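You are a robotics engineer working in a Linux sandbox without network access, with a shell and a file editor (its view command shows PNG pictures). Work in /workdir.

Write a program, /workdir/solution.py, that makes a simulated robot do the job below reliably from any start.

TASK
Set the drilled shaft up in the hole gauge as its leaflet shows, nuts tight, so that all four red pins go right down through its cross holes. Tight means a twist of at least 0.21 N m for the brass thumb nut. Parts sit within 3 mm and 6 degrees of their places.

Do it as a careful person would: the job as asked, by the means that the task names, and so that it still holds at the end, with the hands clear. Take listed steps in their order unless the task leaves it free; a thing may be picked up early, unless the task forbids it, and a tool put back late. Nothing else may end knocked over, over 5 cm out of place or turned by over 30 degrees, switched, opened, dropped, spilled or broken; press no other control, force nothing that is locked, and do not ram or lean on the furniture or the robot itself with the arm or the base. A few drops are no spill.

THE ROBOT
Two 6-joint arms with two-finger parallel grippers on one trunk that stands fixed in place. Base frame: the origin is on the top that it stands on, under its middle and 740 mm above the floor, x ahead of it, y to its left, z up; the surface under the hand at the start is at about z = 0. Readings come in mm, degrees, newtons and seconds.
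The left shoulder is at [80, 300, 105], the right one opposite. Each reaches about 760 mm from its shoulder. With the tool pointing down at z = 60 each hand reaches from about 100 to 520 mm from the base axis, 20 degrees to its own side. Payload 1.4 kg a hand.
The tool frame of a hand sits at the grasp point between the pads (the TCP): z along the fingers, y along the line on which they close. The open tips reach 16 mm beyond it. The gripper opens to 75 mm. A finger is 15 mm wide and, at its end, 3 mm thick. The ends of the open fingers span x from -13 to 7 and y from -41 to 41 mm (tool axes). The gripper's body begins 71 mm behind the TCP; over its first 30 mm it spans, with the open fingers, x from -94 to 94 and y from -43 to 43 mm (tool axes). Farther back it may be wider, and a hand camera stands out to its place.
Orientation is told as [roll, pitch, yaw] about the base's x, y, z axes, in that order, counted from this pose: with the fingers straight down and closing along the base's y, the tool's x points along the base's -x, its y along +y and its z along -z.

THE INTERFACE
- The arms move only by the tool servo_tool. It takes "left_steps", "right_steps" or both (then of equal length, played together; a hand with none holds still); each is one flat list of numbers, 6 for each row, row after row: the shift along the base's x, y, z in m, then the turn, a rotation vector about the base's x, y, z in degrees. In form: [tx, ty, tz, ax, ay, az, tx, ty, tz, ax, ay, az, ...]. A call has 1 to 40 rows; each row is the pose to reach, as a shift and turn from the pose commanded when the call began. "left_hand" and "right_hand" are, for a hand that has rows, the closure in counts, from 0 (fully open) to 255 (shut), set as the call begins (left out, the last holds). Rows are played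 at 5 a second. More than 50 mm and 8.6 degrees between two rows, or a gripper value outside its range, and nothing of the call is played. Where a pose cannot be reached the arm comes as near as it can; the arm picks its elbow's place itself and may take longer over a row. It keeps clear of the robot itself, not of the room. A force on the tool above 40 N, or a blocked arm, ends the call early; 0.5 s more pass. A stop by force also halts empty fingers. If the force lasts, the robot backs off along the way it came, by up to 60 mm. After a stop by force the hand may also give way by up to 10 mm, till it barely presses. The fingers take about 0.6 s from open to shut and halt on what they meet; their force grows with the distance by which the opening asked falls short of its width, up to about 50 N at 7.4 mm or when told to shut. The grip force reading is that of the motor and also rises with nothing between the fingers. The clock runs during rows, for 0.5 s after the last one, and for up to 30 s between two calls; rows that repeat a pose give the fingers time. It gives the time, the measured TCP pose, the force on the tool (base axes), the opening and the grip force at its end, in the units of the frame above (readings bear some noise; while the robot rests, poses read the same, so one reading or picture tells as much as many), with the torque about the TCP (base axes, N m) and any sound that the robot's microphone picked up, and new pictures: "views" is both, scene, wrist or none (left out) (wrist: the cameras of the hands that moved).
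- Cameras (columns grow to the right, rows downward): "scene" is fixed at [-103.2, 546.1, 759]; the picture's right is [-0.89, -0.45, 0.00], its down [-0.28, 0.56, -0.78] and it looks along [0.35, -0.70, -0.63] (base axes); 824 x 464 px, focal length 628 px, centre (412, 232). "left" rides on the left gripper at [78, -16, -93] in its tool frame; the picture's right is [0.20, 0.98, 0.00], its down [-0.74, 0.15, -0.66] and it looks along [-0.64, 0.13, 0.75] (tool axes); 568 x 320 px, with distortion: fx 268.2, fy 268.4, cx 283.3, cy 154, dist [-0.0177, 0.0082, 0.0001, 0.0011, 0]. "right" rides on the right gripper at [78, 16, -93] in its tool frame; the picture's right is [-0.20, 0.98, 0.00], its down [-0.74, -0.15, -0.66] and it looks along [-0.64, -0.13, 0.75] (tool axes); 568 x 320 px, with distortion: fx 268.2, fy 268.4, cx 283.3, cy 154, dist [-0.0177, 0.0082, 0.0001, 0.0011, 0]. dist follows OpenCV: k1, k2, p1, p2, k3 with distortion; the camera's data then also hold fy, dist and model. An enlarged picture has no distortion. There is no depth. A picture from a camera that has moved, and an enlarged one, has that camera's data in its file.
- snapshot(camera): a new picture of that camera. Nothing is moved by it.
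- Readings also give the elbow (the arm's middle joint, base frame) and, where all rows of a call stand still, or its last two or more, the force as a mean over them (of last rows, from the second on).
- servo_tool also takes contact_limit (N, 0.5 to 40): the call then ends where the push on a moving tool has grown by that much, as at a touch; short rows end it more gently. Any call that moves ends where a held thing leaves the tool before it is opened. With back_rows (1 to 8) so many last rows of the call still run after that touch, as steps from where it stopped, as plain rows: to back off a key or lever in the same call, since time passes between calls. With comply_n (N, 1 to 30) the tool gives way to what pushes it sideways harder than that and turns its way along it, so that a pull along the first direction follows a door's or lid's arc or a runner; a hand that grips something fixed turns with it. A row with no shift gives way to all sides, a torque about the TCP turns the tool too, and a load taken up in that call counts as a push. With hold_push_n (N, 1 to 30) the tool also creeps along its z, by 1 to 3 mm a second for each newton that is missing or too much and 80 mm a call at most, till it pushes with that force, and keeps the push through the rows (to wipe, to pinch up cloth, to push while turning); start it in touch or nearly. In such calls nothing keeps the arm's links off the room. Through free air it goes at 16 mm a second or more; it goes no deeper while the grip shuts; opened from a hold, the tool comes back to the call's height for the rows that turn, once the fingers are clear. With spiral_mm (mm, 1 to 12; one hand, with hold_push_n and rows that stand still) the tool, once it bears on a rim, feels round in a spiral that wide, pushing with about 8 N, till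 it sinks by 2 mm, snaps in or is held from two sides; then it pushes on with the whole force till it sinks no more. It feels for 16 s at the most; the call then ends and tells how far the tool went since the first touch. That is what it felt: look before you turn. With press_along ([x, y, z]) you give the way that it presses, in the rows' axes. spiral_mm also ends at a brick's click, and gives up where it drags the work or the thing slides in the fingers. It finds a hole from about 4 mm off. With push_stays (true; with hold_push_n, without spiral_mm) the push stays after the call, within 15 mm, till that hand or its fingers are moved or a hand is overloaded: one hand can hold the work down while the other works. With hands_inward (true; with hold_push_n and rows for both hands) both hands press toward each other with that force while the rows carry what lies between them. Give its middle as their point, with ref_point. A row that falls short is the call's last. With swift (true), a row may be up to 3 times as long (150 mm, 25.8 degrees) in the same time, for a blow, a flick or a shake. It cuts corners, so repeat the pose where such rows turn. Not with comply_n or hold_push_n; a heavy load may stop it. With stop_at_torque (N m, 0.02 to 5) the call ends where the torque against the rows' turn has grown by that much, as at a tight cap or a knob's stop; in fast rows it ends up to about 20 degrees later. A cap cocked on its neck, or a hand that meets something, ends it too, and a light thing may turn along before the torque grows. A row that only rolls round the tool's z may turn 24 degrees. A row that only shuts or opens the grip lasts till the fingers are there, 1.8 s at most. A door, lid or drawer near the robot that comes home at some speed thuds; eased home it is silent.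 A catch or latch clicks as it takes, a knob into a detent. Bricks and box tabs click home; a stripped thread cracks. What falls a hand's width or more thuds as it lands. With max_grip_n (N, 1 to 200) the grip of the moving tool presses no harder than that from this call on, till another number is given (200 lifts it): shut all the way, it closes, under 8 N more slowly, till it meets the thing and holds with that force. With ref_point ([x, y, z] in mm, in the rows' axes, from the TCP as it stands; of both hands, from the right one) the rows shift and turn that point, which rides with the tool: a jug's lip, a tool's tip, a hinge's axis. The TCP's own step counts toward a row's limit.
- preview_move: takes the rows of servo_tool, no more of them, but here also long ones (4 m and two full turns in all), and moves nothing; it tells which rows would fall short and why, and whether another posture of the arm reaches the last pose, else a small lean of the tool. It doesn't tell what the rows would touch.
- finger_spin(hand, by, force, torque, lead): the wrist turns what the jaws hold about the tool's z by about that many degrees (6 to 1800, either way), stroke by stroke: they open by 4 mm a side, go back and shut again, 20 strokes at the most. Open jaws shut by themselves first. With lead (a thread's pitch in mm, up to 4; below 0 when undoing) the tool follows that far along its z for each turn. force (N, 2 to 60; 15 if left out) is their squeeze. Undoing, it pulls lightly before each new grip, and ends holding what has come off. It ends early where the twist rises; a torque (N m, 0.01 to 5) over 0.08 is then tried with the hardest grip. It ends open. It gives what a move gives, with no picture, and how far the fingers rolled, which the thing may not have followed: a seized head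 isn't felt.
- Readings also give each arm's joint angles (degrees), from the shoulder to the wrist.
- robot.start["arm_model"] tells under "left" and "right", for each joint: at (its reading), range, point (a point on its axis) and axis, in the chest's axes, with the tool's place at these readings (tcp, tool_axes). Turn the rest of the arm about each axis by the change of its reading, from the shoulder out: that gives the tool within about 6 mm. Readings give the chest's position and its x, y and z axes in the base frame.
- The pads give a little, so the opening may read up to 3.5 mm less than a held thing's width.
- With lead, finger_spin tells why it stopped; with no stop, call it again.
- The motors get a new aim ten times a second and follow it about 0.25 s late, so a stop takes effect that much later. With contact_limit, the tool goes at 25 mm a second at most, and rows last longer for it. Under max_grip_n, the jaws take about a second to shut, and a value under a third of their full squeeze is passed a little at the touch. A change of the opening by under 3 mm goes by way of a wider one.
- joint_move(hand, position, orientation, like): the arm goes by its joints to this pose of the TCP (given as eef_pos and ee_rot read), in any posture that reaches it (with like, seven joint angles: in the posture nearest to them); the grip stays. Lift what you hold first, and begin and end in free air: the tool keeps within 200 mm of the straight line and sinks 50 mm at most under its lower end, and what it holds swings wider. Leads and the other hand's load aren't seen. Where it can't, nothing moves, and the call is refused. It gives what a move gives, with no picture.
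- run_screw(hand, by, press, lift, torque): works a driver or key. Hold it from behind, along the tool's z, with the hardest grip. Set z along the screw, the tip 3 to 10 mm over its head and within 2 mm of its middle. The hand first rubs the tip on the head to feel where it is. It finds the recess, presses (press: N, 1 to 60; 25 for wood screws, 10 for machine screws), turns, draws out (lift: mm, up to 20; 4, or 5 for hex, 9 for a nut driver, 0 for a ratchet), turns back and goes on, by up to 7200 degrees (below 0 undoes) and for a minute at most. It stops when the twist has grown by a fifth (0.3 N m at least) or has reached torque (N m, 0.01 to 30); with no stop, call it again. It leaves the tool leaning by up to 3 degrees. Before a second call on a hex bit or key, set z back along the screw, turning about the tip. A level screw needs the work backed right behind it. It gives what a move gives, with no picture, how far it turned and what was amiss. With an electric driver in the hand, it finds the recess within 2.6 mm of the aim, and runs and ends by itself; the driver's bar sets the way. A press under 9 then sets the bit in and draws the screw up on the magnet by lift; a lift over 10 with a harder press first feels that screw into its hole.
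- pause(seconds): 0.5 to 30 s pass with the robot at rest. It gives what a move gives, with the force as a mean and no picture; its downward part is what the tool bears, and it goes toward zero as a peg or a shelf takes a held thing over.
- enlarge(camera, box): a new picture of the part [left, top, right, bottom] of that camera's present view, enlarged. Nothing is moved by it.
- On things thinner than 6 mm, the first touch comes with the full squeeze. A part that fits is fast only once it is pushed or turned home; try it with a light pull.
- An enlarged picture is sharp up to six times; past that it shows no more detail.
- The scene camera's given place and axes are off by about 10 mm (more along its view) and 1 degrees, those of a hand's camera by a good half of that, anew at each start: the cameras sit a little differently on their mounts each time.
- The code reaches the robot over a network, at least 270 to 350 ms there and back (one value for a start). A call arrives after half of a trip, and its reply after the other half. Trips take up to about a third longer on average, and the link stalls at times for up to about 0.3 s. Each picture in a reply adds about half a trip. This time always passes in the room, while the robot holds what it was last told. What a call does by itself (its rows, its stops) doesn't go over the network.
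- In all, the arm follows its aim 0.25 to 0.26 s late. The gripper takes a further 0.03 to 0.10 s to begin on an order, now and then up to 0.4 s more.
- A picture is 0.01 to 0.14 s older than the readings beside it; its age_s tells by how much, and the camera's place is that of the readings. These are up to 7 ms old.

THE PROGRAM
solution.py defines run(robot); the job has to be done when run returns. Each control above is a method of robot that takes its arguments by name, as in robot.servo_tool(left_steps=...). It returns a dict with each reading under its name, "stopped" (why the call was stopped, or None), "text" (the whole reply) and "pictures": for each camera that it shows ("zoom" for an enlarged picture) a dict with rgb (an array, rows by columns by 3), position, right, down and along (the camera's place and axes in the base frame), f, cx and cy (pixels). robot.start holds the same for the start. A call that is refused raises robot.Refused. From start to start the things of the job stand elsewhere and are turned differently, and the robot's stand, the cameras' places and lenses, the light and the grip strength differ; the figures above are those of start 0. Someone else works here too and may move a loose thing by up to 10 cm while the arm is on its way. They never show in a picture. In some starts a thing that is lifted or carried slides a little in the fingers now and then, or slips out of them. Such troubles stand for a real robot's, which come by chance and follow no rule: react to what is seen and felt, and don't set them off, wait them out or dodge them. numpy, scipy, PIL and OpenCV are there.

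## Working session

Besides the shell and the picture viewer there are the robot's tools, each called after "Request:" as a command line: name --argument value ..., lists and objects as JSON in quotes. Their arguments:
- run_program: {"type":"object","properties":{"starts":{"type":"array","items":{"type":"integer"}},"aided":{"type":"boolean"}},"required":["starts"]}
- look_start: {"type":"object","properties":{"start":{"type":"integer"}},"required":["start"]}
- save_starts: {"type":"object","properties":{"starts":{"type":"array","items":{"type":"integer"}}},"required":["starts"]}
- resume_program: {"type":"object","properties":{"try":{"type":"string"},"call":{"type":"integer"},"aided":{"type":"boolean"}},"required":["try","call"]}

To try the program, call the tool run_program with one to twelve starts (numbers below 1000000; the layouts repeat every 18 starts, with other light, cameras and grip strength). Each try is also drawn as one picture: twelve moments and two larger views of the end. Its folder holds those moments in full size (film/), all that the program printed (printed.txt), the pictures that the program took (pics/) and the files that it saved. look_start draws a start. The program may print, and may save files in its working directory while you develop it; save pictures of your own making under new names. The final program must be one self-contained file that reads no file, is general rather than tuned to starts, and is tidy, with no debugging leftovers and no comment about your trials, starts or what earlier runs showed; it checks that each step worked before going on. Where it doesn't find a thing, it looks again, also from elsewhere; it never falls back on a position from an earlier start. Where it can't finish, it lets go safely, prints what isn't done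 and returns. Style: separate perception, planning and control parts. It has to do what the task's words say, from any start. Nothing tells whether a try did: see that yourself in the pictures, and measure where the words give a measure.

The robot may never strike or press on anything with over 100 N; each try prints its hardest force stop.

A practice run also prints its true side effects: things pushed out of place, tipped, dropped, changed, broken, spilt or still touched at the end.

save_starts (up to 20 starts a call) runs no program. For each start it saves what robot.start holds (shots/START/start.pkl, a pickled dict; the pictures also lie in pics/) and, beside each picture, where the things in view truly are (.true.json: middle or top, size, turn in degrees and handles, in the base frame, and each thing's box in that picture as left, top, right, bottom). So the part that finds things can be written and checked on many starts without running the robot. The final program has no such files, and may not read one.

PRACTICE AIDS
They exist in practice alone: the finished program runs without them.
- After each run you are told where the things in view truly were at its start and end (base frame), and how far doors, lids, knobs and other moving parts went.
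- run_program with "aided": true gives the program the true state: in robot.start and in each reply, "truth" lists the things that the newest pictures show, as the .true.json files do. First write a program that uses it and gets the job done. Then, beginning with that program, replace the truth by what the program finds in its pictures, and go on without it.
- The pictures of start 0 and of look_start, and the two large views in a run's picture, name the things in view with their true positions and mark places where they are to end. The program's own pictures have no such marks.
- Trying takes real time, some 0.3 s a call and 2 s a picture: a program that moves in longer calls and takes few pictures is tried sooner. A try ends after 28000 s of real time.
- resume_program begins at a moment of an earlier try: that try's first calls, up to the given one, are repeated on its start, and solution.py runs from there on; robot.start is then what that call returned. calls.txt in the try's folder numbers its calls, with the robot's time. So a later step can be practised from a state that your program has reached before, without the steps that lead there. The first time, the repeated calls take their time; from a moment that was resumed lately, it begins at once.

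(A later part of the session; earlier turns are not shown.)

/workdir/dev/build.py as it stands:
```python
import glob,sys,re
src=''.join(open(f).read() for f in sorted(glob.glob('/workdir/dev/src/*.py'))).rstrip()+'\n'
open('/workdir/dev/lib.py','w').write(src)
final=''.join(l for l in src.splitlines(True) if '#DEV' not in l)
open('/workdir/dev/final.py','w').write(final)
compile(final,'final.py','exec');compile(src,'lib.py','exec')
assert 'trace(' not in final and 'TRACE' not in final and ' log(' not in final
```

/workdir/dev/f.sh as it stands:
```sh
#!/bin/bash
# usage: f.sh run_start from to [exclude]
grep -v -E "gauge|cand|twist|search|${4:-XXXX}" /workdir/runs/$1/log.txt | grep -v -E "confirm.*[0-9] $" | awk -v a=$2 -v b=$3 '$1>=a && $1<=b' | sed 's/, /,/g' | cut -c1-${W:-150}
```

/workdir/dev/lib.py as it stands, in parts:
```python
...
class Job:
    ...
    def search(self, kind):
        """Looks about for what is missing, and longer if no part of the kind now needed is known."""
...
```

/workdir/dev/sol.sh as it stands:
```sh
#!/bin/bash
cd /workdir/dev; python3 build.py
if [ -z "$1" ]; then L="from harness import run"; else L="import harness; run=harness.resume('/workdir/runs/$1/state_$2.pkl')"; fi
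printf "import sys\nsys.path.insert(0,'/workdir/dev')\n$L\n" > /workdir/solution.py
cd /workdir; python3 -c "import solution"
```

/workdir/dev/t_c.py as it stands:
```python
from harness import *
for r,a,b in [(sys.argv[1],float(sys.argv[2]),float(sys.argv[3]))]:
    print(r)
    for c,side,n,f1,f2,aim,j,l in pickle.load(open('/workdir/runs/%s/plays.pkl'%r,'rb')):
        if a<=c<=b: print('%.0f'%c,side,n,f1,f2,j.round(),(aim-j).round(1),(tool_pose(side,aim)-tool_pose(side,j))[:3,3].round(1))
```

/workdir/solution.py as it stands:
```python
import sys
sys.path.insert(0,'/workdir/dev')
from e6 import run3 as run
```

```bash
cd /workdir/dev; W=150 ./f.sh 038_start137 0 2000 "gauge|load|turned|miss|sight" | head -22; python3 - <<'EOF'
import glob,re
for f in sorted(glob.glob('/workdir/runs/0[123]*/log.txt')):
    for l in open(f):
        if 'MOVE' in l: m=re.search(r'(vee|shaft|bar|nut|pin)',l).group(1)
        if 'gripped' in l: t=int(l.split()[0])
        if 'STOP' in l and 'left the tool' in l: print(f.split('/')[-2],m,int(l.split()[0])-t,l[l.rindex('['):].strip(),end=' | ')
print()
for f in sorted(glob.glob('/workdir/runs/0[123]*/log.txt')):
    d=[l.split()[2] for l in open(f) if 'DROP' in l]
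    if d: print(f.split('/')[-2],d,open(f[:-7]+'printed.txt').read().split('\n')[-2][:30],end=' | ')
EOF
```

```text
   0 strokes left 160 -75
 742     check thumb nut s0.92 v1.00  [9.0,23.1] #2
 748     check thumb nut s0.92 v1.00  [9.1,22.7] #4
 748 TROUBLE the thumb nut 2 is not seen square on its stud
 748 MOVE call 191 real 40 thumb nut 1 left c135 from [277.  46.  88.] tilt 20>-45 open 50>50 w30 relay [150. -27.  15.]
 773     confirm thumb nut s0.96 v1.00 [274.5,46.5,88.9] 163.9 #5
 782     at grip thumb nut s0.97 v1.00  [0.5,0.6,-0.4] #6
 784 gripped 28.3 29.5
 809 MOVE call 206 real 126 thumb nut 1 right c43 from [153. -31.  14.] tilt -29>60 open 50>50 w30 short 0
 827     confirm thumb nut s0.99 v1.00 [151.6,-30.2,14.9] 170.9 #9
 835     at grip thumb nut s0.99 v1.00  [0.9,-0.5,-0.3] #10
 838 gripped 28.3 29.5
 866     check thumb nut s0.97 v1.00  [1.0,8.3] #19
 866 strokes right -120 -360
 878     check thumb nut s0.94 v1.00  [0.5,7.0] #21
 886     check thumb nut s1.00 v1.00  [0.2,6.7] #23
 890     check thumb nut s1.00 v1.00  [0.3,6.7] #25
 912     check thumb nut s1.00 v1.00  [0.3,5.8] #27
 933     check thumb nut s1.00 v1.00  [0.7,5.4] #29
 954     check thumb nut s0.98 v1.00  [0.5,4.5] #31
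 957     check thumb nut s0.98 v1.00  [0.4,4.3] #33
 959 EXC t:t.pose[0,3]);t.pose=b.frame@shifted(SEATS[5].pose,8*Z);job.assemble()
011_start12 bar 6 [415.1, -131.4, 126.7] | 013_start0 bar 7 [379.8, -456.9, 111.9] | 013_start12 vee 6 [185.9, -54.6, 128.4] | 013_start12 vee 6 [171.8, -34.9, 126.3] | 013_start12 vee 12 [277.0, -82.2, 59.4] | 015_start0 pin 12 [206.2, -185.5, 270.3] | 015_start23 vee 6 [250.3, -419.8, 132.0] | 020_start42 pin 6 [304.7, 83.8, 156.1] | 027_start43 vee 6 [180.4, -6.2, 72.5] | 027_start47 vee 12 [287.0, -0.9, 73.8] | 027_start47 vee 6 [132.4, -44.0, 147.8] | 027_start47 vee 8 [149.9, 15.5, 70.3] | 027_start47 vee 7 [245.4, -44.6, 88.0] | 027_start50 vee 16 [293.9, -4.9, 78.3] | 027_start52 vee 14 [286.1, -205.6, 198.5] | 027_start52 vee 17 [281.8, -205.5, 72.5] | 027_start55 vee 12 [258.3, -172.9, 142.4] | 027_start55 nut 5 [257.9, -316.7, 39.1] | 030_start52 vee 12 [284.2, -321.9, 68.1] | 030_start58 nut 6 [332.9, -374.0, 124.1] | 030_start60 vee 9 [379.1, -317.1, 297.0] | 030_start60 vee 9 [326.6, -387.9, 65.2] | 032_start78 vee 7 [223.6, -253.3, 213.3] | 033_start103 vee 12 [299.1, -119.8, 71.0] | 033_start103 nut 6 [335.2, -266.8, 128.4] | 033_start78 vee 7 [379.9, -335.3, 218.5] | 034_start120 bar 7 [395.0, -94.3, 111.3] | 034_start127 nut 8 [261.6, -244.1, 102.4] | 034_start128 nut 3 [343.4, -275.8, 38.9] | 
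017_start1 ['vee_block', 'shaft', 'bar', 'thumb_nut', 'pin'] seated 10 clock 1978.2 | 017_start12 ['vee_block', 'shaft', 'bar', 'thumb_nut', 'pin'] seated 10 clock 2339.8 | 017_start20 ['vee_block'] seated 1 clock 3710.6 | 017_start23 ['vee_block', 'shaft', 'bar', 'thumb_nut', 'pin'] seated 9 clock 3258.2 | 030_start52 ['vee_block', 'shaft', 'bar', 'thumb_nut', 'pin'] seated 10 clock 2359.8 | 030_start56 ['vee_block', 'shaft', 'bar', 'thumb_nut', 'pin'] seated 10 clock 1873.8 | 030_start57 ['vee_block', 'shaft', 'bar', 'thumb_nut', 'pin'] seated 10 clock 1873.6 | 030_start58 ['vee_block', 'shaft', 'bar', 'thumb_nut', 'pin'] seated 10 clock 2029.3 | 030_start59 ['vee_block', 'shaft', 'bar'] seated 3 clock 1027.3 | 030_start60 ['shaft', 'bar', 'thumb_nut', 'pin'] seated 10 clock 2506.1 | 
```

```bash
cd /workdir/dev; cp -r src src_038; echo "vee_block vee_block bar thumb_nut" > drops.txt; echo 0 > stop.txt; ./sol.sh
```

```text
(no output)
```

Request:
run_program --starts '[122,123,124,125,141,142,143,144,145,146]'

```text
start 122: the program ran to its end; ended at 730 s after 272 calls; force stops 0; side effects: hole nut is still touched; picture: runs/039_start122/film.png
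truly, at the start (base frame, mm): vee block middle [223.0, -275.0, 15.0], turned -134.0 degrees; vee block middle [288.0, -250.0, 15.0], turned 134.0 degrees; drilled shaft middle [427.0, 65.0, 21.0], turned -90.0 degrees; gauge bar middle [426.0, -209.0, 6.0], turned -92.0 degrees; check pin middle [154.0, 176.0, 7.0], turned -142.0 degrees; check pin middle [356.0, 183.0, 30.0], turned 97.0 degrees; check pin middle [317.0, 134.0, 30.0], turned 97.0 degrees; check pin middle [360.0, 118.0, 30.0], turned -61.0 degrees; brass thumb nut middle [368.0, -256.0, 8.0], turned -61.0 degrees; brass thumb nut middle [337.0, -345.0, 8.0], turned 13.0 degrees; long pillar middle [382.0, 256.0, 52.0], turned 90.0 degrees; roller shaft middle [382.0, 368.0, 75.0], turned 90.0 degrees; toothed pulley middle [322.0, 368.0, 15.0], turned 90.0 degrees; kitting board middle [292.0, 312.0, 17.0], turned -90.0 degrees; feed roller middle [262.0, 312.0, 19.0], turned 90.0 degrees; pin holder middle [337.0, 158.0, 18.0], turned -83.0 degrees
truly, at the end (base frame, mm): vee block middle [287.0, 1.0, 33.0], turned -90.0 degrees; vee block middle [286.0, -121.0, 33.0], turned 90.0 degrees; drilled shaft middle [286.0, -60.0, 44.0], turned -90.0 degrees; gauge bar middle [286.0, -60.0, 59.0], turned -90.0 degrees; check pin middle [154.0, 176.0, 7.0], turned -142.0 degrees; check pin middle [356.0, 183.0, 30.0], turned 97.0 degrees; check pin middle [317.0, 134.0, 30.0], turned 97.0 degrees; check pin middle [360.0, 118.0, 30.0], turned -61.0 degrees; brass thumb nut middle [286.0, -161.0, 81.0], turned 12.0 degrees; brass thumb nut middle [339.0, -314.0, 8.0], turned 26.0 degrees; hole gauge base middle [286.0, -60.0, 39.0], turned -90.0 degrees; roller shaft middle [382.0, 368.0, 75.0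], turned 90.0 degrees; short sleeve middle [262.0, 368.0, 23.0], turned 90.0 degrees; feed unit base middle [261.0, 510.0, 63.0], turned -90.0 degrees; toothed pulley middle [322.0, 368.0, 15.0], turned 90.0 degrees; bronze bush middle [202.0, 368.0, 17.0], turned 90.0 degrees
Trying again: emulated slip
Trying again: emulated slip
Trying again: emulated slip
Trying again: emulated slip
EXC RuntimeError('dev stop')
seated 4 clock 729.9

start 123: the program ran to its end; ended at 878 s after 345 calls; force stops 0; side effects: hole nut is still touched; picture: runs/039_start123/film.png
truly, at the start (base frame, mm): vee block middle [176.0, -199.0, 15.0], turned 68.0 degrees; vee block middle [271.0, -298.0, 15.0], turned -167.0 degrees; drilled shaft middle [428.0, 50.0, 21.0], turned -88.0 degrees; gauge bar middle [446.0, -302.0, 6.0], turned 96.0 degrees; check pin middle [191.0, 206.0, 7.0], turned -87.0 degrees; check pin middle [318.0, 108.0, 30.0], turned 90.0 degrees; check pin middle [362.0, 108.0, 30.0], turned 90.0 degrees; brass thumb nut middle [436.0, -150.0, 8.0], turned 85.0 degrees; brass thumb nut middle [327.0, -279.0, 8.0], turned -68.0 degrees; long pillar middle [382.0, 256.0, 52.0], turned 90.0 degrees; roller shaft middle [382.0, 368.0, 75.0], turned 90.0 degrees; toothed pulley middle [322.0, 368.0, 15.0], turned 90.0 degrees; kitting board middle [292.0, 312.0, 17.0], turned -90.0 degrees; feed roller middle [262.0, 312.0, 19.0], turned 90.0 degrees; pin holder middle [340.0, 130.0, 18.0], turned -90.0 degrees; feed roller middle [202.0, 312.0, 19.0], turned 90.0 degrees
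truly, at the end (base frame, mm): vee block middle [287.0, 1.0, 33.0], turned -90.0 degrees; vee block middle [286.0, -121.0, 33.0], turned -90.0 degrees; drilled shaft middle [287.0, -60.0, 44.0], turned -90.0 degrees; gauge bar middle [286.0, -60.0, 59.0], turned -90.0 degrees; check pin middle [191.0, 206.0, 7.0], turned -87.0 degrees; check pin middle [362.0, 152.0, 30.0], turned 90.0 degrees; check pin middle [318.0, 108.0, 30.0], turned 90.0 degrees; check pin middle [362.0, 108.0, 30.0], turned 90.0 degrees; brass thumb nut middle [376.0, -150.0, 8.0], turned 80.0 degrees; brass thumb nut middle [287.0, -161.0, 81.0], turned 5.0 degrees; hole gauge base middle [287.0, -60.0, 39.0], turned -90.0 degrees; short sleeve middle [262.0, 368.0, 23.0], turned 90.0 degrees; feed unit base middle [261.0, 510.0, 63.0], turned -90.0 degrees; toothed pulley middle [322.0, 368.0, 15.0], turned 90.0 degrees; bronze bush middle [202.0, 368.0, 17.0], turned 90.0 degrees; feed roller middle [262.0, 312.0, 19.0], turned 90.0 degrees
Trying again: emulated slip
Trying again: emulated slip
Trying again: the right arm was stopped in row 11 (right hand): the held thing left the tool; the commanded pose is now the measured one
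Trying again: emulated slip
Trying again: emulated slip
EXC RuntimeError('dev stop')
seated 4 clock 878.1

start 124: the program ran to its end; ended at 755 s after 298 calls; force stops 0; side effects: hole nut is still touched; picture: runs/039_start124/film.png
truly, at the start (base frame, mm): vee block middle [126.0, -492.0, 15.0], turned 1.0 degrees; vee block middle [261.0, -485.0, 15.0], turned -51.0 degrees; drilled shaft middle [427.0, -135.0, 21.0], turned -90.0 degrees; gauge bar middle [414.0, -389.0, 6.0], turned -94.0 degrees; check pin middle [149.0, -4.0, 7.0], turned 162.0 degrees; check pin middle [292.0, 3.0, 30.0], turned -14.0 degrees; check pin middle [103.0, -169.0, 7.0], turned -123.0 degrees; check pin middle [378.0, -78.0, 7.0], turned 158.0 degrees; brass thumb nut middle [319.0, -424.0, 8.0], turned 101.0 degrees; brass thumb nut middle [336.0, -487.0, 8.0], turned -2.0 degrees; top plate middle [382.0, 310.0, 5.0], turned -90.0 degrees; roller shaft middle [382.0, 168.0, 75.0], turned 90.0 degrees; hole gauge base middle [286.0, -260.0, 39.0], turned -90.0 degrees; roller shaft middle [382.0, 452.0, 75.0], turned 90.0 degrees; feed roller leaflet middle [570.0, 310.0, 133.0], turned -90.0 degrees; feed unit base middle [261.0, 310.0, 63.0], turned -90.0 degrees
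truly, at the end (base frame, mm): vee block middle [287.0, -199.0, 33.0], turned -90.0 degrees; vee block middle [286.0, -321.0, 33.0], turned -90.0 degrees; drilled shaft middle [287.0, -260.0, 44.0], turned -90.0 degrees; gauge bar middle [286.0, -260.0, 59.0], turned 90.0 degrees; check pin middle [149.0, -4.0, 7.0], turned 162.0 degrees; check pin middle [292.0, 3.0, 30.0], turned -14.0 degrees; check pin middle [103.0, -169.0, 7.0], turned -123.0 degrees; check pin middle [378.0, -78.0, 7.0], turned 158.0 degrees; brass thumb nut middle [319.0, -423.0, 8.0], turned 102.0 degrees; brass thumb nut middle [287.0, -159.0, 81.0], turned 103.0 degrees; hole gauge base middle [287.0, -260.0, 39.0], turned -90.0 degrees; short sleeve middle [262.0, 452.0, 23.0], turned 90.0 degrees; pin holder middle [330.0, -33.0, 18.0], turned -99.0 degrees; bronze bush middle [202.0, 452.0, 17.0], turned 90.0 degrees; single shaft rest middle [427.0, -135.0, 12.0], turned -90.0 degrees; kitting board middle [292.0, 508.0, 17.0], turned -90.0 degrees
Trying again: emulated slip
Trying again: emulated slip
Trying again: emulated slip
Trying again: emulated slip
EXC RuntimeError('dev stop')
seated 4 clock 754.6

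start 125: the program ran to its end; ended at 1320 s after 424 calls; force stops 0; side effects: hole nut is still touched; picture: runs/039_start125/film.png
truly, at the start (base frame, mm): vee block middle [177.0, 35.0, 15.0], turned -80.0 degrees; vee block middle [212.0, -288.0, 15.0], turned 24.0 degrees; drilled shaft middle [410.0, 111.0, 21.0], turned -91.0 degrees; gauge bar middle [407.0, -158.0, 6.0], turned 87.0 degrees; check pin middle [178.0, 150.0, 7.0], turned -144.0 degrees; check pin middle [364.0, 208.0, 29.0], turned -156.0 degrees; check pin middle [174.0, 84.0, 7.0], turned 55.0 degrees; check pin middle [352.0, 156.0, 30.0], turned 101.0 degrees; brass thumb nut middle [187.0, -204.0, 8.0], turned 44.0 degrees; brass thumb nut middle [356.0, -253.0, 8.0], turned 88.0 degrees; long pillar middle [381.0, 256.0, 52.0], turned 90.0 degrees; roller shaft middle [381.0, 368.0, 75.0], turned 90.0 degrees; thumb nut middle [321.0, 256.0, 16.0], turned 90.0 degrees; toothed pulley middle [321.0, 368.0, 15.0], turned 90.0 degrees; kitting board middle [291.0, 312.0, 17.0], turned -90.0 degrees; feed roller middle [261.0, 312.0, 19.0], turned 90.0 degrees
truly, at the end (base frame, mm): vee block middle [287.0, -121.0, 33.0], turned -90.0 degrees; vee block middle [286.0, 1.0, 33.0], turned 90.0 degrees; gauge bar middle [286.0, -60.0, 59.0], turned 90.0 degrees; check pin middle [178.0, 150.0, 7.0], turned -144.0 degrees; check pin middle [364.0, 208.0, 29.0], turned -156.0 degrees; check pin middle [174.0, 84.0, 7.0], turned 55.0 degrees; check pin middle [352.0, 156.0, 30.0], turned 101.0 degrees; brass thumb nut middle [287.0, -161.0, 81.0], turned -122.0 degrees; brass thumb nut middle [357.0, -253.0, 8.0], turned 87.0 degrees; hole gauge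 base middle [287.0, -60.0, 39.0], turned -90.0 degrees; feed unit base middle [261.0, 510.0, 63.0], turned -90.0 degrees; roller shaft middle [381.0, 368.0, 75.0], turned 90.0 degrees; short sleeve middle [261.0, 368.0, 23.0], turned 90.0 degrees; toothed pulley middle [321.0, 368.0, 15.0], turned 90.0 degrees; bronze bush middle [201.0, 368.0, 17.0], turned 90.0 degrees; top plate middle [381.0, 510.0, 5.0], turned -90.0 degrees
Trying again: emulated slip
Trying again: emulated slip
Trying again: emulated slip
Trying again: emulated slip
EXC RuntimeError('dev stop')
seated 4 clock 1319.4

start 141: the program ran to its end; ended at 1250 s after 436 calls; force stops 0; side effects: hole nut is still touched; picture: runs/039_start141/film.png
truly, at the start (base frame, mm): vee block middle [176.0, -199.0, 15.0], turned 68.0 degrees; vee block middle [271.0, -298.0, 15.0], turned -167.0 degrees; drilled shaft middle [428.0, 50.0, 21.0], turned -88.0 degrees; gauge bar middle [446.0, -302.0, 6.0], turned 96.0 degrees; check pin middle [191.0, 206.0, 7.0], turned -87.0 degrees; check pin middle [362.0, 152.0, 30.0], turned 90.0 degrees; check pin middle [318.0, 108.0, 30.0], turned 90.0 degrees; check pin middle [362.0, 108.0, 30.0], turned 90.0 degrees; brass thumb nut middle [436.0, -150.0, 8.0], turned 85.0 degrees; brass thumb nut middle [327.0, -279.0, 8.0], turned -68.0 degrees; long pillar middle [382.0, 256.0, 52.0], turned 90.0 degrees; roller shaft middle [382.0, 368.0, 75.0], turned 90.0 degrees; toothed pulley middle [322.0, 368.0, 15.0], turned 90.0 degrees; kitting board middle [292.0, 312.0, 17.0], turned -90.0 degrees; feed roller middle [262.0, 312.0, 19.0], turned 90.0 degrees; short sleeve middle [262.0, 368.0, 23.0], turned 90.0 degrees
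truly, at the end (base frame, mm): vee block middle [286.0, -121.0, 33.0], turned -90.0 degrees; vee block middle [286.0, 1.0, 33.0], turned -90.0 degrees; drilled shaft middle [286.0, -60.0, 44.0], turned -90.0 degrees; gauge bar middle [286.0, -60.0, 59.0], turned 90.0 degrees; check pin middle [191.0, 206.0, 7.0], turned -87.0 degrees; check pin middle [362.0, 152.0, 30.0], turned 90.0 degrees; check pin middle [318.0, 108.0, 30.0], turned 90.0 degrees; check pin middle [362.0, 108.0, 30.0], turned 90.0 degrees; brass thumb nut middle [398.0, -234.0, 8.0], turned 83.0 degrees; brass thumb nut middle [286.0, -161.0, 81.0], turned 10.0 degrees; hole gauge base middle [286.0, -60.0, 39.0], turned -90.0 degrees; roller shaft middle [382.0, 368.0, 75.0], turned 90.0 degrees; short sleeve middle [262.0, 368.0, 23.0], turned 90.0 degrees; feed unit base middle [261.0, 510.0, 63.0], turned -90.0 degrees; toothed pulley middle [322.0, 368.0, 15.0], turned 90.0 degrees; bronze bush middle [202.0, 368.0, 17.0], turned 90.0 degrees
Trying again: the right arm was stopped in row 8 (right hand): the held thing left the tool; the commanded pose is now the measured one
Trying again: emulated slip
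Trying again: the left arm was stopped in row 8 (left hand): the held thing left the tool; the commanded pose is now the measured one
Trying again: emulated slip
Trying again: the shaft is not seen between the fingers
Trying again: the right arm was stopped in row 8 (right hand): the held thing left the tool; the commanded pose is now the measured one
Trying again: the fingers do not get round the bar
Trying again: emulated slip
EXC RuntimeError('dev stop')
seated 4 clock 1249.5

start 142: the program ran to its end; ended at 1492 s after 525 calls; force stops 0; side effects: hole nut is still touched; picture: runs/039_start142/film.png
truly, at the start (base frame, mm): vee block middle [126.0, -492.0, 15.0], turned 1.0 degrees; vee block middle [261.0, -485.0, 15.0], turned -51.0 degrees; drilled shaft middle [427.0, -135.0, 21.0], turned -90.0 degrees; gauge bar middle [414.0, -389.0, 6.0], turned -94.0 degrees; check pin middle [149.0, -4.0, 7.0], turned 162.0 degrees; check pin middle [292.0, 3.0, 30.0], turned -14.0 degrees; check pin middle [103.0, -169.0, 7.0], turned -123.0 degrees; check pin middle [378.0, -78.0, 7.0], turned 158.0 degrees; brass thumb nut middle [319.0, -424.0, 8.0], turned 101.0 degrees; brass thumb nut middle [336.0, -487.0, 8.0], turned -2.0 degrees; top plate middle [382.0, 310.0, 5.0], turned -90.0 degrees; roller shaft middle [382.0, 168.0, 75.0], turned 90.0 degrees; hole gauge base middle [286.0, -260.0, 39.0], turned -90.0 degrees; roller shaft middle [382.0, 452.0, 75.0], turned 90.0 degrees; feed roller leaflet middle [570.0, 310.0, 133.0], turned -90.0 degrees; feed unit base middle [261.0, 310.0, 63.0], turned -90.0 degrees
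truly, at the end (base frame, mm): vee block middle [287.0, -199.0, 33.0], turned 90.0 degrees; vee block middle [286.0, -321.0, 33.0], turned -90.0 degrees; drilled shaft middle [286.0, -260.0, 44.0], turned -90.0 degrees; gauge bar middle [286.0, -260.0, 59.0], turned -90.0 degrees; check pin middle [149.0, -4.0, 7.0], turned 162.0 degrees; check pin middle [292.0, 3.0, 30.0], turned -14.0 degrees; check pin middle [103.0, -169.0, 7.0], turned -123.0 degrees; check pin middle [378.0, -78.0, 7.0], turned 158.0 degrees; brass thumb nut middle [286.0, -159.0, 81.0], turned -117.0 degrees; hole gauge base middle [287.0, -260.0, 39.0], turned -90.0 degrees; short sleeve middle [262.0, 452.0, 23.0], turned 90.0 degrees; pin holder middle [330.0, -33.0, 18.0], turned -99.0 degrees; feed roller middle [262.0, 508.0, 19.0], turned 90.0 degrees; bronze bush middle [202.0, 452.0, 17.0], turned 90.0 degrees; single shaft rest middle [426.0, -135.0, 12.0], turned -90.0 degrees; kitting board middle [292.0, 508.0, 17.0], turned -90.0 degrees
Trying again: emulated slip
Trying again: emulated slip
Trying again: the vee block 1 does not go into its seat
Trying again: the right arm was stopped in row 13 (right hand): the held thing left the tool; the commanded pose is now the measured one
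Trying again: the fingers do not get round the vee block
Trying again: the right arm was stopped in row 14 (right hand): the held thing left the tool; the commanded pose is now the measured one
Trying again: the right arm was stopped in row 37 (right hand): the held thing left the tool; the commanded pose is now the measured one
Trying again: emulated slip
Trying again: the right arm was stopped in row 21 (right hand): the held thing left the tool; the commanded pose is now the measured one
Trying again: the shaft is not seen in the hand
Trying again: emulated slip
EXC RuntimeError('dev stop')
seated 4 clock 1492.1

start 143: the program ran to its end; ended at 693 s after 254 calls; force stops 0; side effects: hole nut is still touched; picture: runs/039_start143/film.png
truly, at the start (base frame, mm): vee block middle [177.0, 35.0, 15.0], turned -80.0 degrees; vee block middle [212.0, -288.0, 15.0], turned 24.0 degrees; drilled shaft middle [410.0, 111.0, 21.0], turned -91.0 degrees; gauge bar middle [407.0, -158.0, 6.0], turned 87.0 degrees; check pin middle [178.0, 150.0, 7.0], turned -144.0 degrees; check pin middle [364.0, 208.0, 29.0], turned -156.0 degrees; check pin middle [174.0, 84.0, 7.0], turned 55.0 degrees; check pin middle [352.0, 156.0, 30.0], turned 101.0 degrees; brass thumb nut middle [187.0, -204.0, 8.0], turned 44.0 degrees; brass thumb nut middle [356.0, -253.0, 8.0], turned 88.0 degrees; long pillar middle [381.0, 256.0, 52.0], turned 90.0 degrees; roller shaft middle [381.0, 368.0, 75.0], turned 90.0 degrees; toothed pulley middle [321.0, 368.0, 15.0], turned 90.0 degrees; kitting board middle [291.0, 312.0, 17.0], turned -90.0 degrees; feed roller middle [261.0, 312.0, 19.0], turned 90.0 degrees; pin holder middle [326.0, 173.0, 18.0],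 turned -79.0 degrees
truly, at the end (base frame, mm): vee block middle [286.0, -121.0, 33.0], turned -90.0 degrees; vee block middle [287.0, 1.0, 33.0], turned 90.0 degrees; drilled shaft middle [286.0, -60.0, 44.0], turned -90.0 degrees; gauge bar middle [286.0, -60.0, 59.0], turned 90.0 degrees; check pin middle [178.0, 150.0, 7.0], turned -144.0 degrees; check pin middle [174.0, 84.0, 7.0], turned 55.0 degrees; brass thumb nut middle [286.0, -161.0, 81.0], turned -30.0 degrees; brass thumb nut middle [356.0, -253.0, 8.0], turned 88.0 degrees; hole gauge base middle [287.0, -60.0, 39.0], turned -90.0 degrees; feed unit base middle [261.0, 510.0, 63.0], turned -90.0 degrees; short sleeve middle [261.0, 368.0, 23.0], turned 90.0 degrees; roller shaft middle [381.0, 368.0, 75.0], turned 90.0 degrees; toothed pulley middle [321.0, 368.0, 15.0], turned 90.0 degrees; bronze bush middle [201.0, 368.0, 17.0], turned 90.0 degrees; top plate middle [381.0, 510.0, 5.0], turned -90.0 degrees; feed roller middle [261.0, 312.0, 19.0], turned 90.0 degrees
Trying again: emulated slip
Trying again: emulated slip
Trying again: emulated slip
Trying again: emulated slip
EXC RuntimeError('dev stop')
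seated 4 clock 692.7

start 144: the program ran to its end; ended at 744 s after 280 calls; force stops 0; side effects: hole nut is still touched; picture: runs/039_start144/film.png
truly, at the start (base frame, mm): vee block middle [157.0, -589.0, 15.0], turned -4.0 degrees; vee block middle [190.0, -242.0, 15.0], turned -93.0 degrees; drilled shaft middle [424.0, -240.0, 21.0], turned -82.0 degrees; gauge bar middle [404.0, -483.0, 6.0], turned -99.0 degrees; check pin middle [225.0, -142.0, 7.0], turned 175.0 degrees; check pin middle [372.0, -124.0, 7.0], turned -177.0 degrees; check pin middle [276.0, -177.0, 30.0], turned 96.0 degrees; check pin middle [372.0, -155.0, 7.0], turned 88.0 degrees; brass thumb nut middle [296.0, -565.0, 8.0], turned 57.0 degrees; brass thumb nut middle [350.0, -641.0, 8.0], turned 47.0 degrees; roller shaft middle [382.0, 352.0, 75.0], turned 90.0 degrees; single shaft rest middle [424.0, -240.0, 12.0], turned -82.0 degrees; top plate middle [382.0, 210.0, 5.0], turned -90.0 degrees; hole gauge base middle [287.0, -360.0, 39.0], turned -90.0 degrees; long pillar middle [382.0, 464.0, 52.0], turned 90.0 degrees; hole gauge leaflet middle [572.0, -368.0, 133.0], turned -91.0 degrees
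truly, at the end (base frame, mm): vee block middle [286.0, -299.0, 33.0], turned 90.0 degrees; vee block middle [286.0, -421.0, 33.0], turned 90.0 degrees; drilled shaft middle [286.0, -360.0, 44.0], turned 90.0 degrees; gauge bar middle [286.0, -360.0, 59.0], turned -90.0 degrees; check pin middle [225.0, -142.0, 7.0], turned 175.0 degrees; check pin middle [372.0, -124.0, 7.0], turned -177.0 degrees; check pin middle [276.0, -177.0, 30.0], turned 96.0 degrees; check pin middle [372.0, -155.0, 7.0], turned 88.0 degrees; brass thumb nut middle [296.0, -566.0, 8.0], turned 57.0 degrees; brass thumb nut middle [286.0, -461.0, 81.0], turned 17.0 degrees; hole gauge base middle [286.0, -360.0, 39.0], turned -90.0 degrees; roller shaft middle [382.0, 352.0, 75.0], turned 90.0 degrees; single shaft rest middle [424.0, -241.0, 12.0], turned -81.0 degrees; feed unit base middle [262.0, 210.0, 63.0], turned -90.0 degrees; hole gauge leaflet middle [572.0, -368.0, 133.0], turned -91.0 degrees; top plate middle [382.0, 210.0, 5.0], turned -90.0 degrees
Trying again: emulated slip
Trying again: emulated slip
Trying again: emulated slip
Trying again: emulated slip
EXC RuntimeError('dev stop')
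seated 4 clock 744.2

start 145: the program ran to its end; ended at 1322 s after 438 calls; force stops 0; side effects: hole nut is still touched; picture: runs/039_start145/film.png
truly, at the start (base frame, mm): vee block middle [245.0, -375.0, 15.0], turned 54.0 degrees; vee block middle [161.0, -71.0, 15.0], turned 151.0 degrees; drilled shaft middle [421.0, 4.0, 21.0], turned -111.0 degrees; gauge bar middle [411.0, -346.0, 6.0], turned -107.0 degrees; check pin middle [168.0, 79.0, 7.0], turned -93.0 degrees; check pin middle [336.0, 107.0, 30.0], turned 95.0 degrees; check pin middle [173.0, 30.0, 7.0], turned 37.0 degrees; check pin middle [339.0, 63.0, 30.0], turned 95.0 degrees; brass thumb nut middle [286.0, -317.0, 8.0], turned -164.0 degrees; brass thumb nut middle [182.0, -400.0, 8.0], turned -101.0 degrees; roller shaft middle [382.0, 318.0, 75.0], turned 90.0 degrees; long pillar middle [382.0, 206.0, 52.0], turned 90.0 degrees; toothed pulley middle [322.0, 318.0, 15.0], turned 90.0 degrees; kitting board middle [292.0, 262.0, 17.0], turned -90.0 degrees; short sleeve middle [262.0, 318.0, 23.0], turned 90.0 degrees; feed roller middle [262.0, 262.0, 19.0], turned 90.0 degrees
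truly, at the end (base frame, mm): vee block middle [287.0, -171.0, 33.0], turned 90.0 degrees; vee block middle [287.0, -49.0, 33.0], turned -90.0 degrees; gauge bar middle [287.0, -110.0, 59.0], turned -90.0 degrees; check pin middle [168.0, 79.0, 7.0], turned -93.0 degrees; check pin middle [336.0, 107.0, 30.0], turned 95.0 degrees; check pin middle [173.0, 30.0, 7.0], turned 37.0 degrees; check pin middle [339.0, 63.0, 30.0], turned 95.0 degrees; brass thumb nut middle [286.0, -317.0, 8.0], turned -164.0 degrees; brass thumb nut middle [287.0, -211.0, 81.0], turned 47.0 degrees; hole gauge base middle [287.0, -110.0, 39.0], turned -90.0 degrees; feed unit base middle [261.0, 460.0, 63.0], turned -90.0 degrees; roller shaft middle [382.0, 318.0, 75.0], turned 90.0 degrees; short sleeve middle [262.0, 318.0, 23.0], turned 90.0 degrees; top plate middle [381.0, 460.0, 5.0], turned -90.0 degrees; toothed pulley middle [322.0, 318.0, 15.0], turned 90.0 degrees; bronze bush middle [202.0, 318.0, 17.0], turned 90.0 degrees
Trying again: emulated slip
Trying again: emulated slip
Trying again: the shaft is not seen between the fingers
Trying again: emulated slip
Trying again: emulated slip
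Trying again: the fingers do not get round the thumb nut
Trying again: the left arm fell short of a pose
Trying again: the left arm fell short of a pose
Trying again: the left arm fell short of a pose
Trying again: the left arm fell short of a pose
Trying again: the left arm fell short of a pose
Trying again: the left arm fell short of a pose
Trying again: the left arm fell short of a pose
Trying again: the left arm fell short of a pose
Trying again: the left arm fell short of a pose
Trying again: the left arm fell short of a pose
Trying again: the left arm fell short of a pose
Trying again: the left arm fell short of a pose
Trying again: the left arm fell short of a pose
Trying again: the left arm fell short of a pose
Trying again: the left arm fell short of a pose
Trying again: the left arm fell short of a pose
Trying again: the left arm fell short of a pose
Trying again: the left arm fell short of a pose
EXC RuntimeError('dev stop')
seated 4 clock 1321.8

start 146: the program ran to its end; ended at 1133 s after 412 calls; force stops 1, the hardest at 40 N; side effects: hole nut is still touched; picture: runs/039_start146/film.png
truly, at the start (base frame, mm): vee block middle [167.0, 57.0, 15.0], turned 70.0 degrees; vee block middle [193.0, -267.0, 15.0], turned 148.0 degrees; drilled shaft middle [433.0, 120.0, 21.0], turned -74.0 degrees; gauge bar middle [444.0, -255.0, 6.0], turned 96.0 degrees; check pin middle [256.0, 187.0, 7.0], turned 150.0 degrees; check pin middle [345.0, 204.0, 7.0], turned 113.0 degrees; check pin middle [205.0, 108.0, 7.0], turned 117.0 degrees; check pin middle [318.0, 90.0, 7.0], turned -80.0 degrees; brass thumb nut middle [345.0, -281.0, 8.0], turned 72.0 degrees; brass thumb nut middle [372.0, -189.0, 8.0], turned 44.0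 degrees; long pillar middle [382.0, 256.0, 52.0], turned 90.0 degrees; roller shaft middle [382.0, 368.0, 75.0], turned 90.0 degrees; thumb nut middle [322.0, 256.0, 16.0], turned 90.0 degrees; toothed pulley middle [322.0, 368.0, 15.0], turned 90.0 degrees; kitting board middle [292.0, 312.0, 17.0], turned -90.0 degrees; feed roller middle [262.0, 312.0, 19.0], turned 90.0 degrees
truly, at the end (base frame, mm): vee block middle [286.0, 0.0, 33.0], turned 89.0 degrees; vee block middle [284.0, -122.0, 33.0], turned -91.0 degrees; gauge bar middle [273.0, -59.0, 56.0], turned -98.0 degrees; check pin middle [256.0, 187.0, 7.0], turned 150.0 degrees; check pin middle [345.0, 204.0, 7.0], turned 113.0 degrees; check pin middle [205.0, 108.0, 7.0], turned 117.0 degrees; check pin middle [318.0, 90.0, 7.0], turned -80.0 degrees; brass thumb nut middle [286.0, 40.0, 81.0], turned 170.0 degrees; brass thumb nut middle [157.0, -34.0, 8.0], turned 105.0 degrees; pin holder middle [311.0, 140.0, 18.0], turned -90.0 degrees; hole gauge base middle [285.0, -61.0, 39.0], turned -91.0 degrees; single shaft rest middle [433.0, 120.0, 12.0], turned -74.0 degrees; thumb nut middle [322.0, 256.0, 16.0], turned 90.0 degrees; long pillar middle [382.0, 256.0, 52.0], turned 90.0 degrees; bronze bush middle [202.0, 256.0, 17.0], turned 90.0 degrees; feed roller middle [262.0, 312.0, 19.0], turned 90.0 degrees
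Trying again: emulated slip
Trying again: the fingers do not get round the vee block
Trying again: emulated slip
Trying again: the right arm was stopped in row 10 (right hand): the force on the tool passed its limit at 40 N (the readings are from after the stop); the commanded pose is now the measured one
Trying again: emulated slip
Trying again: the fingers do not get round the bar
Trying again: emulated slip
Trying again: the thumb nut 1 cannot be lined up
Trying again: the gauge is not seen clearly
EXC RuntimeError('dev stop')
seated 4 clock 1132.5
```

```bash
cd /workdir/dev; for s in 146 145; do echo == $s; grep -E "MOVE|TROUBLE|STOP|DROP|check (bar|shaft)" ../runs/039_start$s/log.txt | cut -c1-140 | head -48; done
```

```text
== 146
 176 MOVE call 61 real 280 vee block 1 right c34 from [ 191. -261.    2.] tilt 15>15 open 66>66 w46 short 0
 200 DROP vee_block [ 244. -222.  110.]
 203 TROUBLE emulated slip
 215 MOVE call 77 real 354 vee block 1 right c221 from [ 336. -228.   11.] tilt -45>45 open 58>66 w46 relay [ 275. -483.    0.]
 247 TROUBLE the fingers do not get round the vee block
 252 MOVE call 88 real 430 vee block 1 right c44 from [ 333. -225.   11.] tilt -20>-20 open 0>0 w0 relay [ 333. -260.   11.]
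 299 MOVE call 96 real 505 vee block 1 right c162 from [ 336. -240.   12.] tilt 1>0 open 66>66 w46 relay [ 288. -491.   10.]
 345 DROP vee_block [ 342. -284.   60.]
 348 TROUBLE emulated slip
 356 MOVE call 117 real 602 vee block 1 right c116 from [ 342. -284.   13.] tilt 0>0 open 66>66 w46 relay [ 340. -283.   10.]
 404 MOVE call 132 real 665 vee block 1 right c56 from [ 341. -283.   11.] tilt -44>45 open 66>66 w46 short 0
 415 STOP right stopped in row 10 (right hand): the force on the tool passed its limit at 40 N (the readings are from after the stop); the c
 415 TROUBLE the right arm was stopped in row 10 (right hand): the force on the tool passed its limit at 40 N (the readings are from after t
 420 MOVE call 138 real 687 vee block 1 right c114 from [ 341. -283.   11.] tilt 0>0 open 66>66 w46 relay [ 288. -491.   10.]
 459 MOVE call 153 real 746 vee block 1 right c58 from [ 287. -491.   12.] tilt -45>45 open 66>66 w46 short 0
 516 MOVE call 179 real 869 vee block 2 right c7 from [160.  62.   1.] tilt 0>0 open 66>66 w46 short 0
 568 MOVE call 201 real 965 shaft left c33 from [425. 129.  20.] tilt 0>0 open 30>30 w10 short 0
 628     check shaft s0.81 v0.86  [0.4, 0.6] #125
 628 MOVE call 224 real 1082 bar right c23 from [ 442. -247.   -0.] tilt 0>0 open 35>48 w28 short 0
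 662 DROP bar [ 417. -191.   92.]
 666 TROUBLE emulated slip
 673     check shaft s0.63 v0.82  [0.3, 1.1] #131
 684 MOVE call 243 real 1177 bar right c113 from [ 402. -167.   -0.] tilt 0>0 open 35>48 w28 short 0
 704 TROUBLE the fingers do not get round the bar
 709 MOVE call 251 real 1232 bar right c57 from [ 402. -167.   -0.] tilt 0>0 open 0>0 w0 relay [ 437. -167.   -0.]
 746 MOVE call 263 real 1301 bar right c15 from [ 423. -166.    1.] tilt 0>0 open 48>48 w28 short 0
 820     check bar s0.82 v0.72  [0.8, 0.8] #169
 820 MOVE call 293 real 1457 thumb nut 1 right c9 from [ 358. -187.   -0.] tilt 1>0 open 50>50 w30 short 0
 853 DROP thumb_nut [ 298. -166.   93.]
 856 TROUBLE emulated slip
 878 MOVE call 318 real 1550 thumb nut 2 right c20 from [ 292. -168.   38.] tilt 16>-15 open 50>50 w30 short 0
 898 MOVE call 320 real 1572 thumb nut 1 right c28 from [ 294. -169.   24.] tilt 35>0 open 50>50 w30 short 0
 958 TROUBLE the thumb nut 1 cannot be lined up
 988 MOVE call 360 real 1802 thumb nut 1 right c11 from [ 352. -374.    1.] tilt 1>0 open 50>50 w30 short 0
1022 TROUBLE the gauge is not seen clearly
1045 MOVE call 378 real 1885 thumb nut 2 right c11 from [ 324. -258.    0.] tilt -15>-15 open 50>50 w30 short 0
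== 145
 338 MOVE call 101 real 527 vee block 2 right c23 from [133. -67.   3.] tilt 15>15 open 66>66 w46 short 0
 380 DROP vee_block [257. -45.  58.]
 383 TROUBLE emulated slip
 409 MOVE call 124 real 624 vee block 2 right c38 from [261. -41.  22.] tilt 21>-15 open 66>66 w46 short 0
 444 DROP vee_block [262. -43.  37.]
 447 TROUBLE emulated slip
 472 MOVE call 150 real 712 vee block 2 right c43 from [261. -43.  24.] tilt 12>-30 open 66>66 w46 short 0
 535 MOVE call 178 real 829 vee block 2 right c12 from [262. -47.  19.] tilt 1>0 open 66>66 w46 short 0
 583 MOVE call 202 real 914 vee block 1 right c22 from [ 223. -374.    3.] tilt 15>15 open 66>66 w46 short 0
 638 MOVE call 226 real 1049 shaft left c315 from [398.  -0.   5.] tilt 2>30 open 30>30 w10 short 0
 661 MOVE call 229 real 1086 shaft right c282 from [393. -13.   3.] tilt 1>40 open 30>30 w10 short 0
 685 MOVE call 232 real 1126 shaft left c289 from [404.  26.   4.] tilt 5>40 open 30>30 w10 short 0
 716 TROUBLE the shaft is not seen between the fingers
 746 MOVE call 245 real 1241 shaft right c35 from [398.   6.  21.] tilt -15>-15 open 30>30 w10 short 0
 824     check shaft s0.88 v0.86  [0.3, 0.7] #201
 824 MOVE call 272 real 1369 bar right c13 from [ 386. -343.    2.] tilt 1>0 open 48>48 w28 short 0
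 847 DROP bar [ 386. -321.   90.]
 850 TROUBLE emulated slip
 871 MOVE call 289 real 1439 bar right c12 from [ 386. -318.    3.] tilt 0>0 open 48>48 w28 short 0
 938     check bar s0.74 v0.70  [1.0, 0.5] #232
 938 MOVE call 316 real 1573 thumb nut 2 right c7 from [ 158. -400.    1.] tilt 1>0 open 50>50 w30 short 0
 968 DROP thumb_nut [293. -51.  94.]
 971 TROUBLE emulated slip
 980 MOVE call 338 real 1656 thumb nut 2 right c6 from [336. -47.  -0.] tilt 1>0 open 50>50 w30 short 0
1005 MOVE call 340 real 1685 thumb nut 1 right c298 from [337. -49.  16.] tilt -44>45 open 36>50 w30 relay [ 325. -398.   15.]
1040 TROUBLE the fingers do not get round the thumb nut
1045 MOVE call 351 real 1776 thumb nut 1 left c311 from [337. -48.  17.] tilt -38>45 open 50>42 w30 relay [  64. -111.   15.]
1123 TROUBLE the left arm fell short of a pose
1124 TROUBLE the left arm fell short of a pose
1126 TROUBLE the left arm fell short of a pose
1127 TROUBLE the left arm fell short of a pose
1128 TROUBLE the left arm fell short of a pose
1130 TROUBLE the left arm fell short of a pose
1131 TROUBLE the left arm fell short of a pose
1132 TROUBLE the left arm fell short of a pose
1134 TROUBLE the left arm fell short of a pose
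1135 TROUBLE the left arm fell short of a pose
1136 TROUBLE the left arm fell short of a pose
1138 TROUBLE the left arm fell short of a pose
1139 TROUBLE the left arm fell short of a pose
1140 TROUBLE the left arm fell short of a pose
1141 TROUBLE the left arm fell short of a pose
1143 TROUBLE the left arm fell short of a pose
1144 TROUBLE the left arm fell short of a pose
1145 TROUBLE the left arm fell short of a pose
1169 MOVE call 394 real 1980 thumb nut 1 left c226 from [122. -56.  17.] tilt -41>45 open 50>50 w30 relay [  85. -106.   15.]
1236 MOVE call 410 real 2081 thumb nut 1 right c66 from [  86. -106.   15.] tilt -30>60 open 50>50 w30 short 0
```

```bash
cd /workdir/dev; W=190 ./f.sh 039_start146 404 418 ; W=150 ./f.sh 039_start146 815 1030 "load|cand|search" | head -60; W=260 ./f.sh 039_start145 1100 1126; python3 t_c.py 039_start145 1105 1150 | cut -c1-170 | awk 'NR<8||NR>20'
```

```text
 404 MOVE call 132 real 665 vee block 1 right c56 from [ 341. -283.   11.] tilt -44>45 open 66>66 w46 short 0
 408     confirm vee block s0.94 v1.00 [340.6,-283.4,11.1] 168.3 #72
 415 STOP right stopped in row 10 (right hand): the force on the tool passed its limit at 40 N (the readings are from after the stop); the commanded pose is now the measured one 65.5 [314.2,
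 415 TROUBLE the right arm was stopped in row 10 (right hand): the force on the tool passed its limit at 40 N (the readings are from after the stop); the commanded pose is now the measured o
 820     check bar s0.82 v0.72  [0.8,0.8] #169
 820 MOVE call 293 real 1457 thumb nut 1 right c9 from [ 358. -187.   -0.] tilt 1>0 open 50>50 w30 short 0
 831     confirm thumb nut s0.98 v1.00 [358.5,-187.9,0.0] 178.2 #170
 840     at grip thumb nut s0.99 v1.00  [1.0,0.1,4.1] #171
 843     at grip thumb nut s0.99 v1.00  [0.2,-0.1,1.9] #172
 845 gripped 28.6 29.5
 853 DROP thumb_nut [ 298. -166.   93.]
 856 TROUBLE emulated slip
 865     check thumb nut s0.35 v1.00  [0.5,0.1] #175
 869     check thumb nut s0.17 v1.00  [0.6,10.7] #177
 873     check thumb nut s0.10 v1.00  [0.4,4.8] #179
 878 MOVE call 318 real 1550 thumb nut 2 right c20 from [ 292. -168.   38.] tilt 16>-15 open 50>50 w30 short 0
 898     confirm thumb nut s0.59 v0.70 [291.9,-165.5,38.1] 175.9 #197
 898 MOVE call 320 real 1572 thumb nut 1 right c28 from [ 294. -169.   24.] tilt 35>0 open 50>50 w30 short 0
 906     confirm thumb nut s0.94 v0.86 [294.4,-169.2,24.3] 172.7 #200
 915     at grip thumb nut s0.93 v0.79  [0.6,0.9,1.6] #201
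 917 gripped 28.4 29.5
 927   sight thumb nut 1 [[-0.5,5.4,27.0],[-0.4,5.7,27.0]] cmd [-0.5,4.6,25.4] F [3.5,1.4,3.1] w 28.4
 932   sight thumb nut 1 [[-1.8,4.8,26.2],[-1.4,3.8,26.2]] cmd [-1.4,3.2,23.4] F [-1.0,-0.4,3.3] w 28.4
 936   sight thumb nut 1 [[-2.2,4.2,25.3],[-1.9,3.5,25.3]] cmd [-0.8,-0.0,17.0] F [0.1,2.2,9.7] w 28.6
 941   sight thumb nut 1 [[-2.2,5.4,25.1],[-1.9,5.2,25.1]] cmd [-0.3,1.4,17.1] F [0.4,1.8,9.7] w 28.6
 945   sight thumb nut 1 [[-2.1,4.5,24.9],[-1.8,3.7,24.9]] cmd [-0.1,-0.3,16.9] F [-0.2,1.6,9.2] w 28.6
 949   sight thumb nut 1 [[-1.9,4.5,24.6],[-1.8,4.1,24.6]] cmd [0.2,0.1,17.0] F [1.1,2.4,10.4] w 28.6
 954   sight thumb nut 1 [[-1.7,3.6,24.9],[-1.6,3.1,24.9]] cmd [-0.0,-0.3,17.5] F [0.4,1.6,9.4] w 28.6
 958   sight thumb nut 1 [[-1.2,5.0,25.1],[-1.1,5.0,25.1]] cmd [0.2,1.6,17.5] F [-0.2,1.5,10.1] w 28.6
 958 TROUBLE the thumb nut 1 cannot be lined up
 983     confirm thumb nut s0.39 v1.00 [149.1,-31.7,4.4] 169.1 #220
 988 MOVE call 360 real 1802 thumb nut 1 right c11 from [ 352. -374.    1.] tilt 1>0 open 50>50 w30 short 0
1004     confirm thumb nut s0.97 v1.00 [352.4,-374.7,0.1] 173.1 #241
1012     at grip thumb nut s0.98 v1.00  [-0.4,1.0,0.1] #242
1014 gripped 28.8 29.5
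1103     at grip thumb nut s0.57 v1.00  [0.4,0.6,2.8] #275
1106     at grip thumb nut s0.55 v1.00  [0.3,1.2,2.5] #276
1110     at grip thumb nut s0.58 v1.00  [1.1,-0.0,3.1] #277
1112 gripped 28.4 29.5
1115     load thumb nut s0.81 v0.76  [-1.3,0.4,2.5,1.4,-8.0,-1.6] #278
1123 short row 27 (row 27: the arm would meet the robot's body; short by 4.0 mm and 1.0 degrees) [107.5,36.5,61.7,86.6,139.4,-60.9]
1123 TROUBLE the left arm fell short of a pose
1124 short row 2 (row 2: the arm would meet the robot's body; short by 5.0 mm and 1.0 degrees) [107.5,36.0,62.8,85.3,139.4,-60.8]
1124 TROUBLE the left arm fell short of a pose
1126 short row 2 (row 2: the arm would meet the robot's body; short by 4.0 mm and 1.0 degrees) [107.5,35.6,63.3,84.9,139.4,-60.9]
1126 TROUBLE the left arm fell short of a pose
039_start145
1106 left 8 glide pick [  40.   44.   70.   67.   50. -104.] [ 0.1  0.4 -0.1 -0.4 -0.1 -0.2] [ 0.1 -1.9 -2.3]
1110 left 8 glide pick [  40.   44.   69.   67.   50. -105.] [ 0.1  0.1  0.4 -0.5 -0.2 -0.1] [-1.  -0.9 -2.4]
1112 left 3 grip pick [  40.   44.   69.   67.   50. -104.] [-0.   0.2  0.2 -0.2 -0.2 -0.2] [-0.5 -0.3 -2.2]
1115 left 10 glide draw_away [  40.   44.   67.   71.   50. -105.] [-0.  -0.4 -0.4 -0.  -0.3 -0.2] [ 1.4 -2.1  5.1]
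1123 left 39 follow dropping [108.  37.  62.  87. 139. -61.] [ 0.   0.   0.  -0.6  0.   0. ] [-0.5 -1.6 -0.4]
1124 left 6 glide draw_away [107.  36.  63.  85. 139. -61.] [ 0.  0.  0.  0.  0. -0.] [0. 0. 0.]
1143 left 6 glide draw_away [108.  35.  65.  84. 139. -61.] [ 0.  0. -0.  0.  0.  0.] [-0. -0.  0.]
1144 left 6 glide draw_away [108.  35.  65.  84. 140. -61.] [-0. -0.  0. -0. -0. -0.] [ 0.  0. -0.]
1145 left 6 glide draw_away [107.  35.  64.  84. 139. -61.] [ 0.  0.  0. -0.  0.  0.] [ 0. -0. -0.]
1147 left 6 glide draw_away [108.  35.  65.  84. 139. -61.] [-0.2  0.2 -0.2  0.2 -0.1 -0. ] [ 1.5  0.  -0.6]
```

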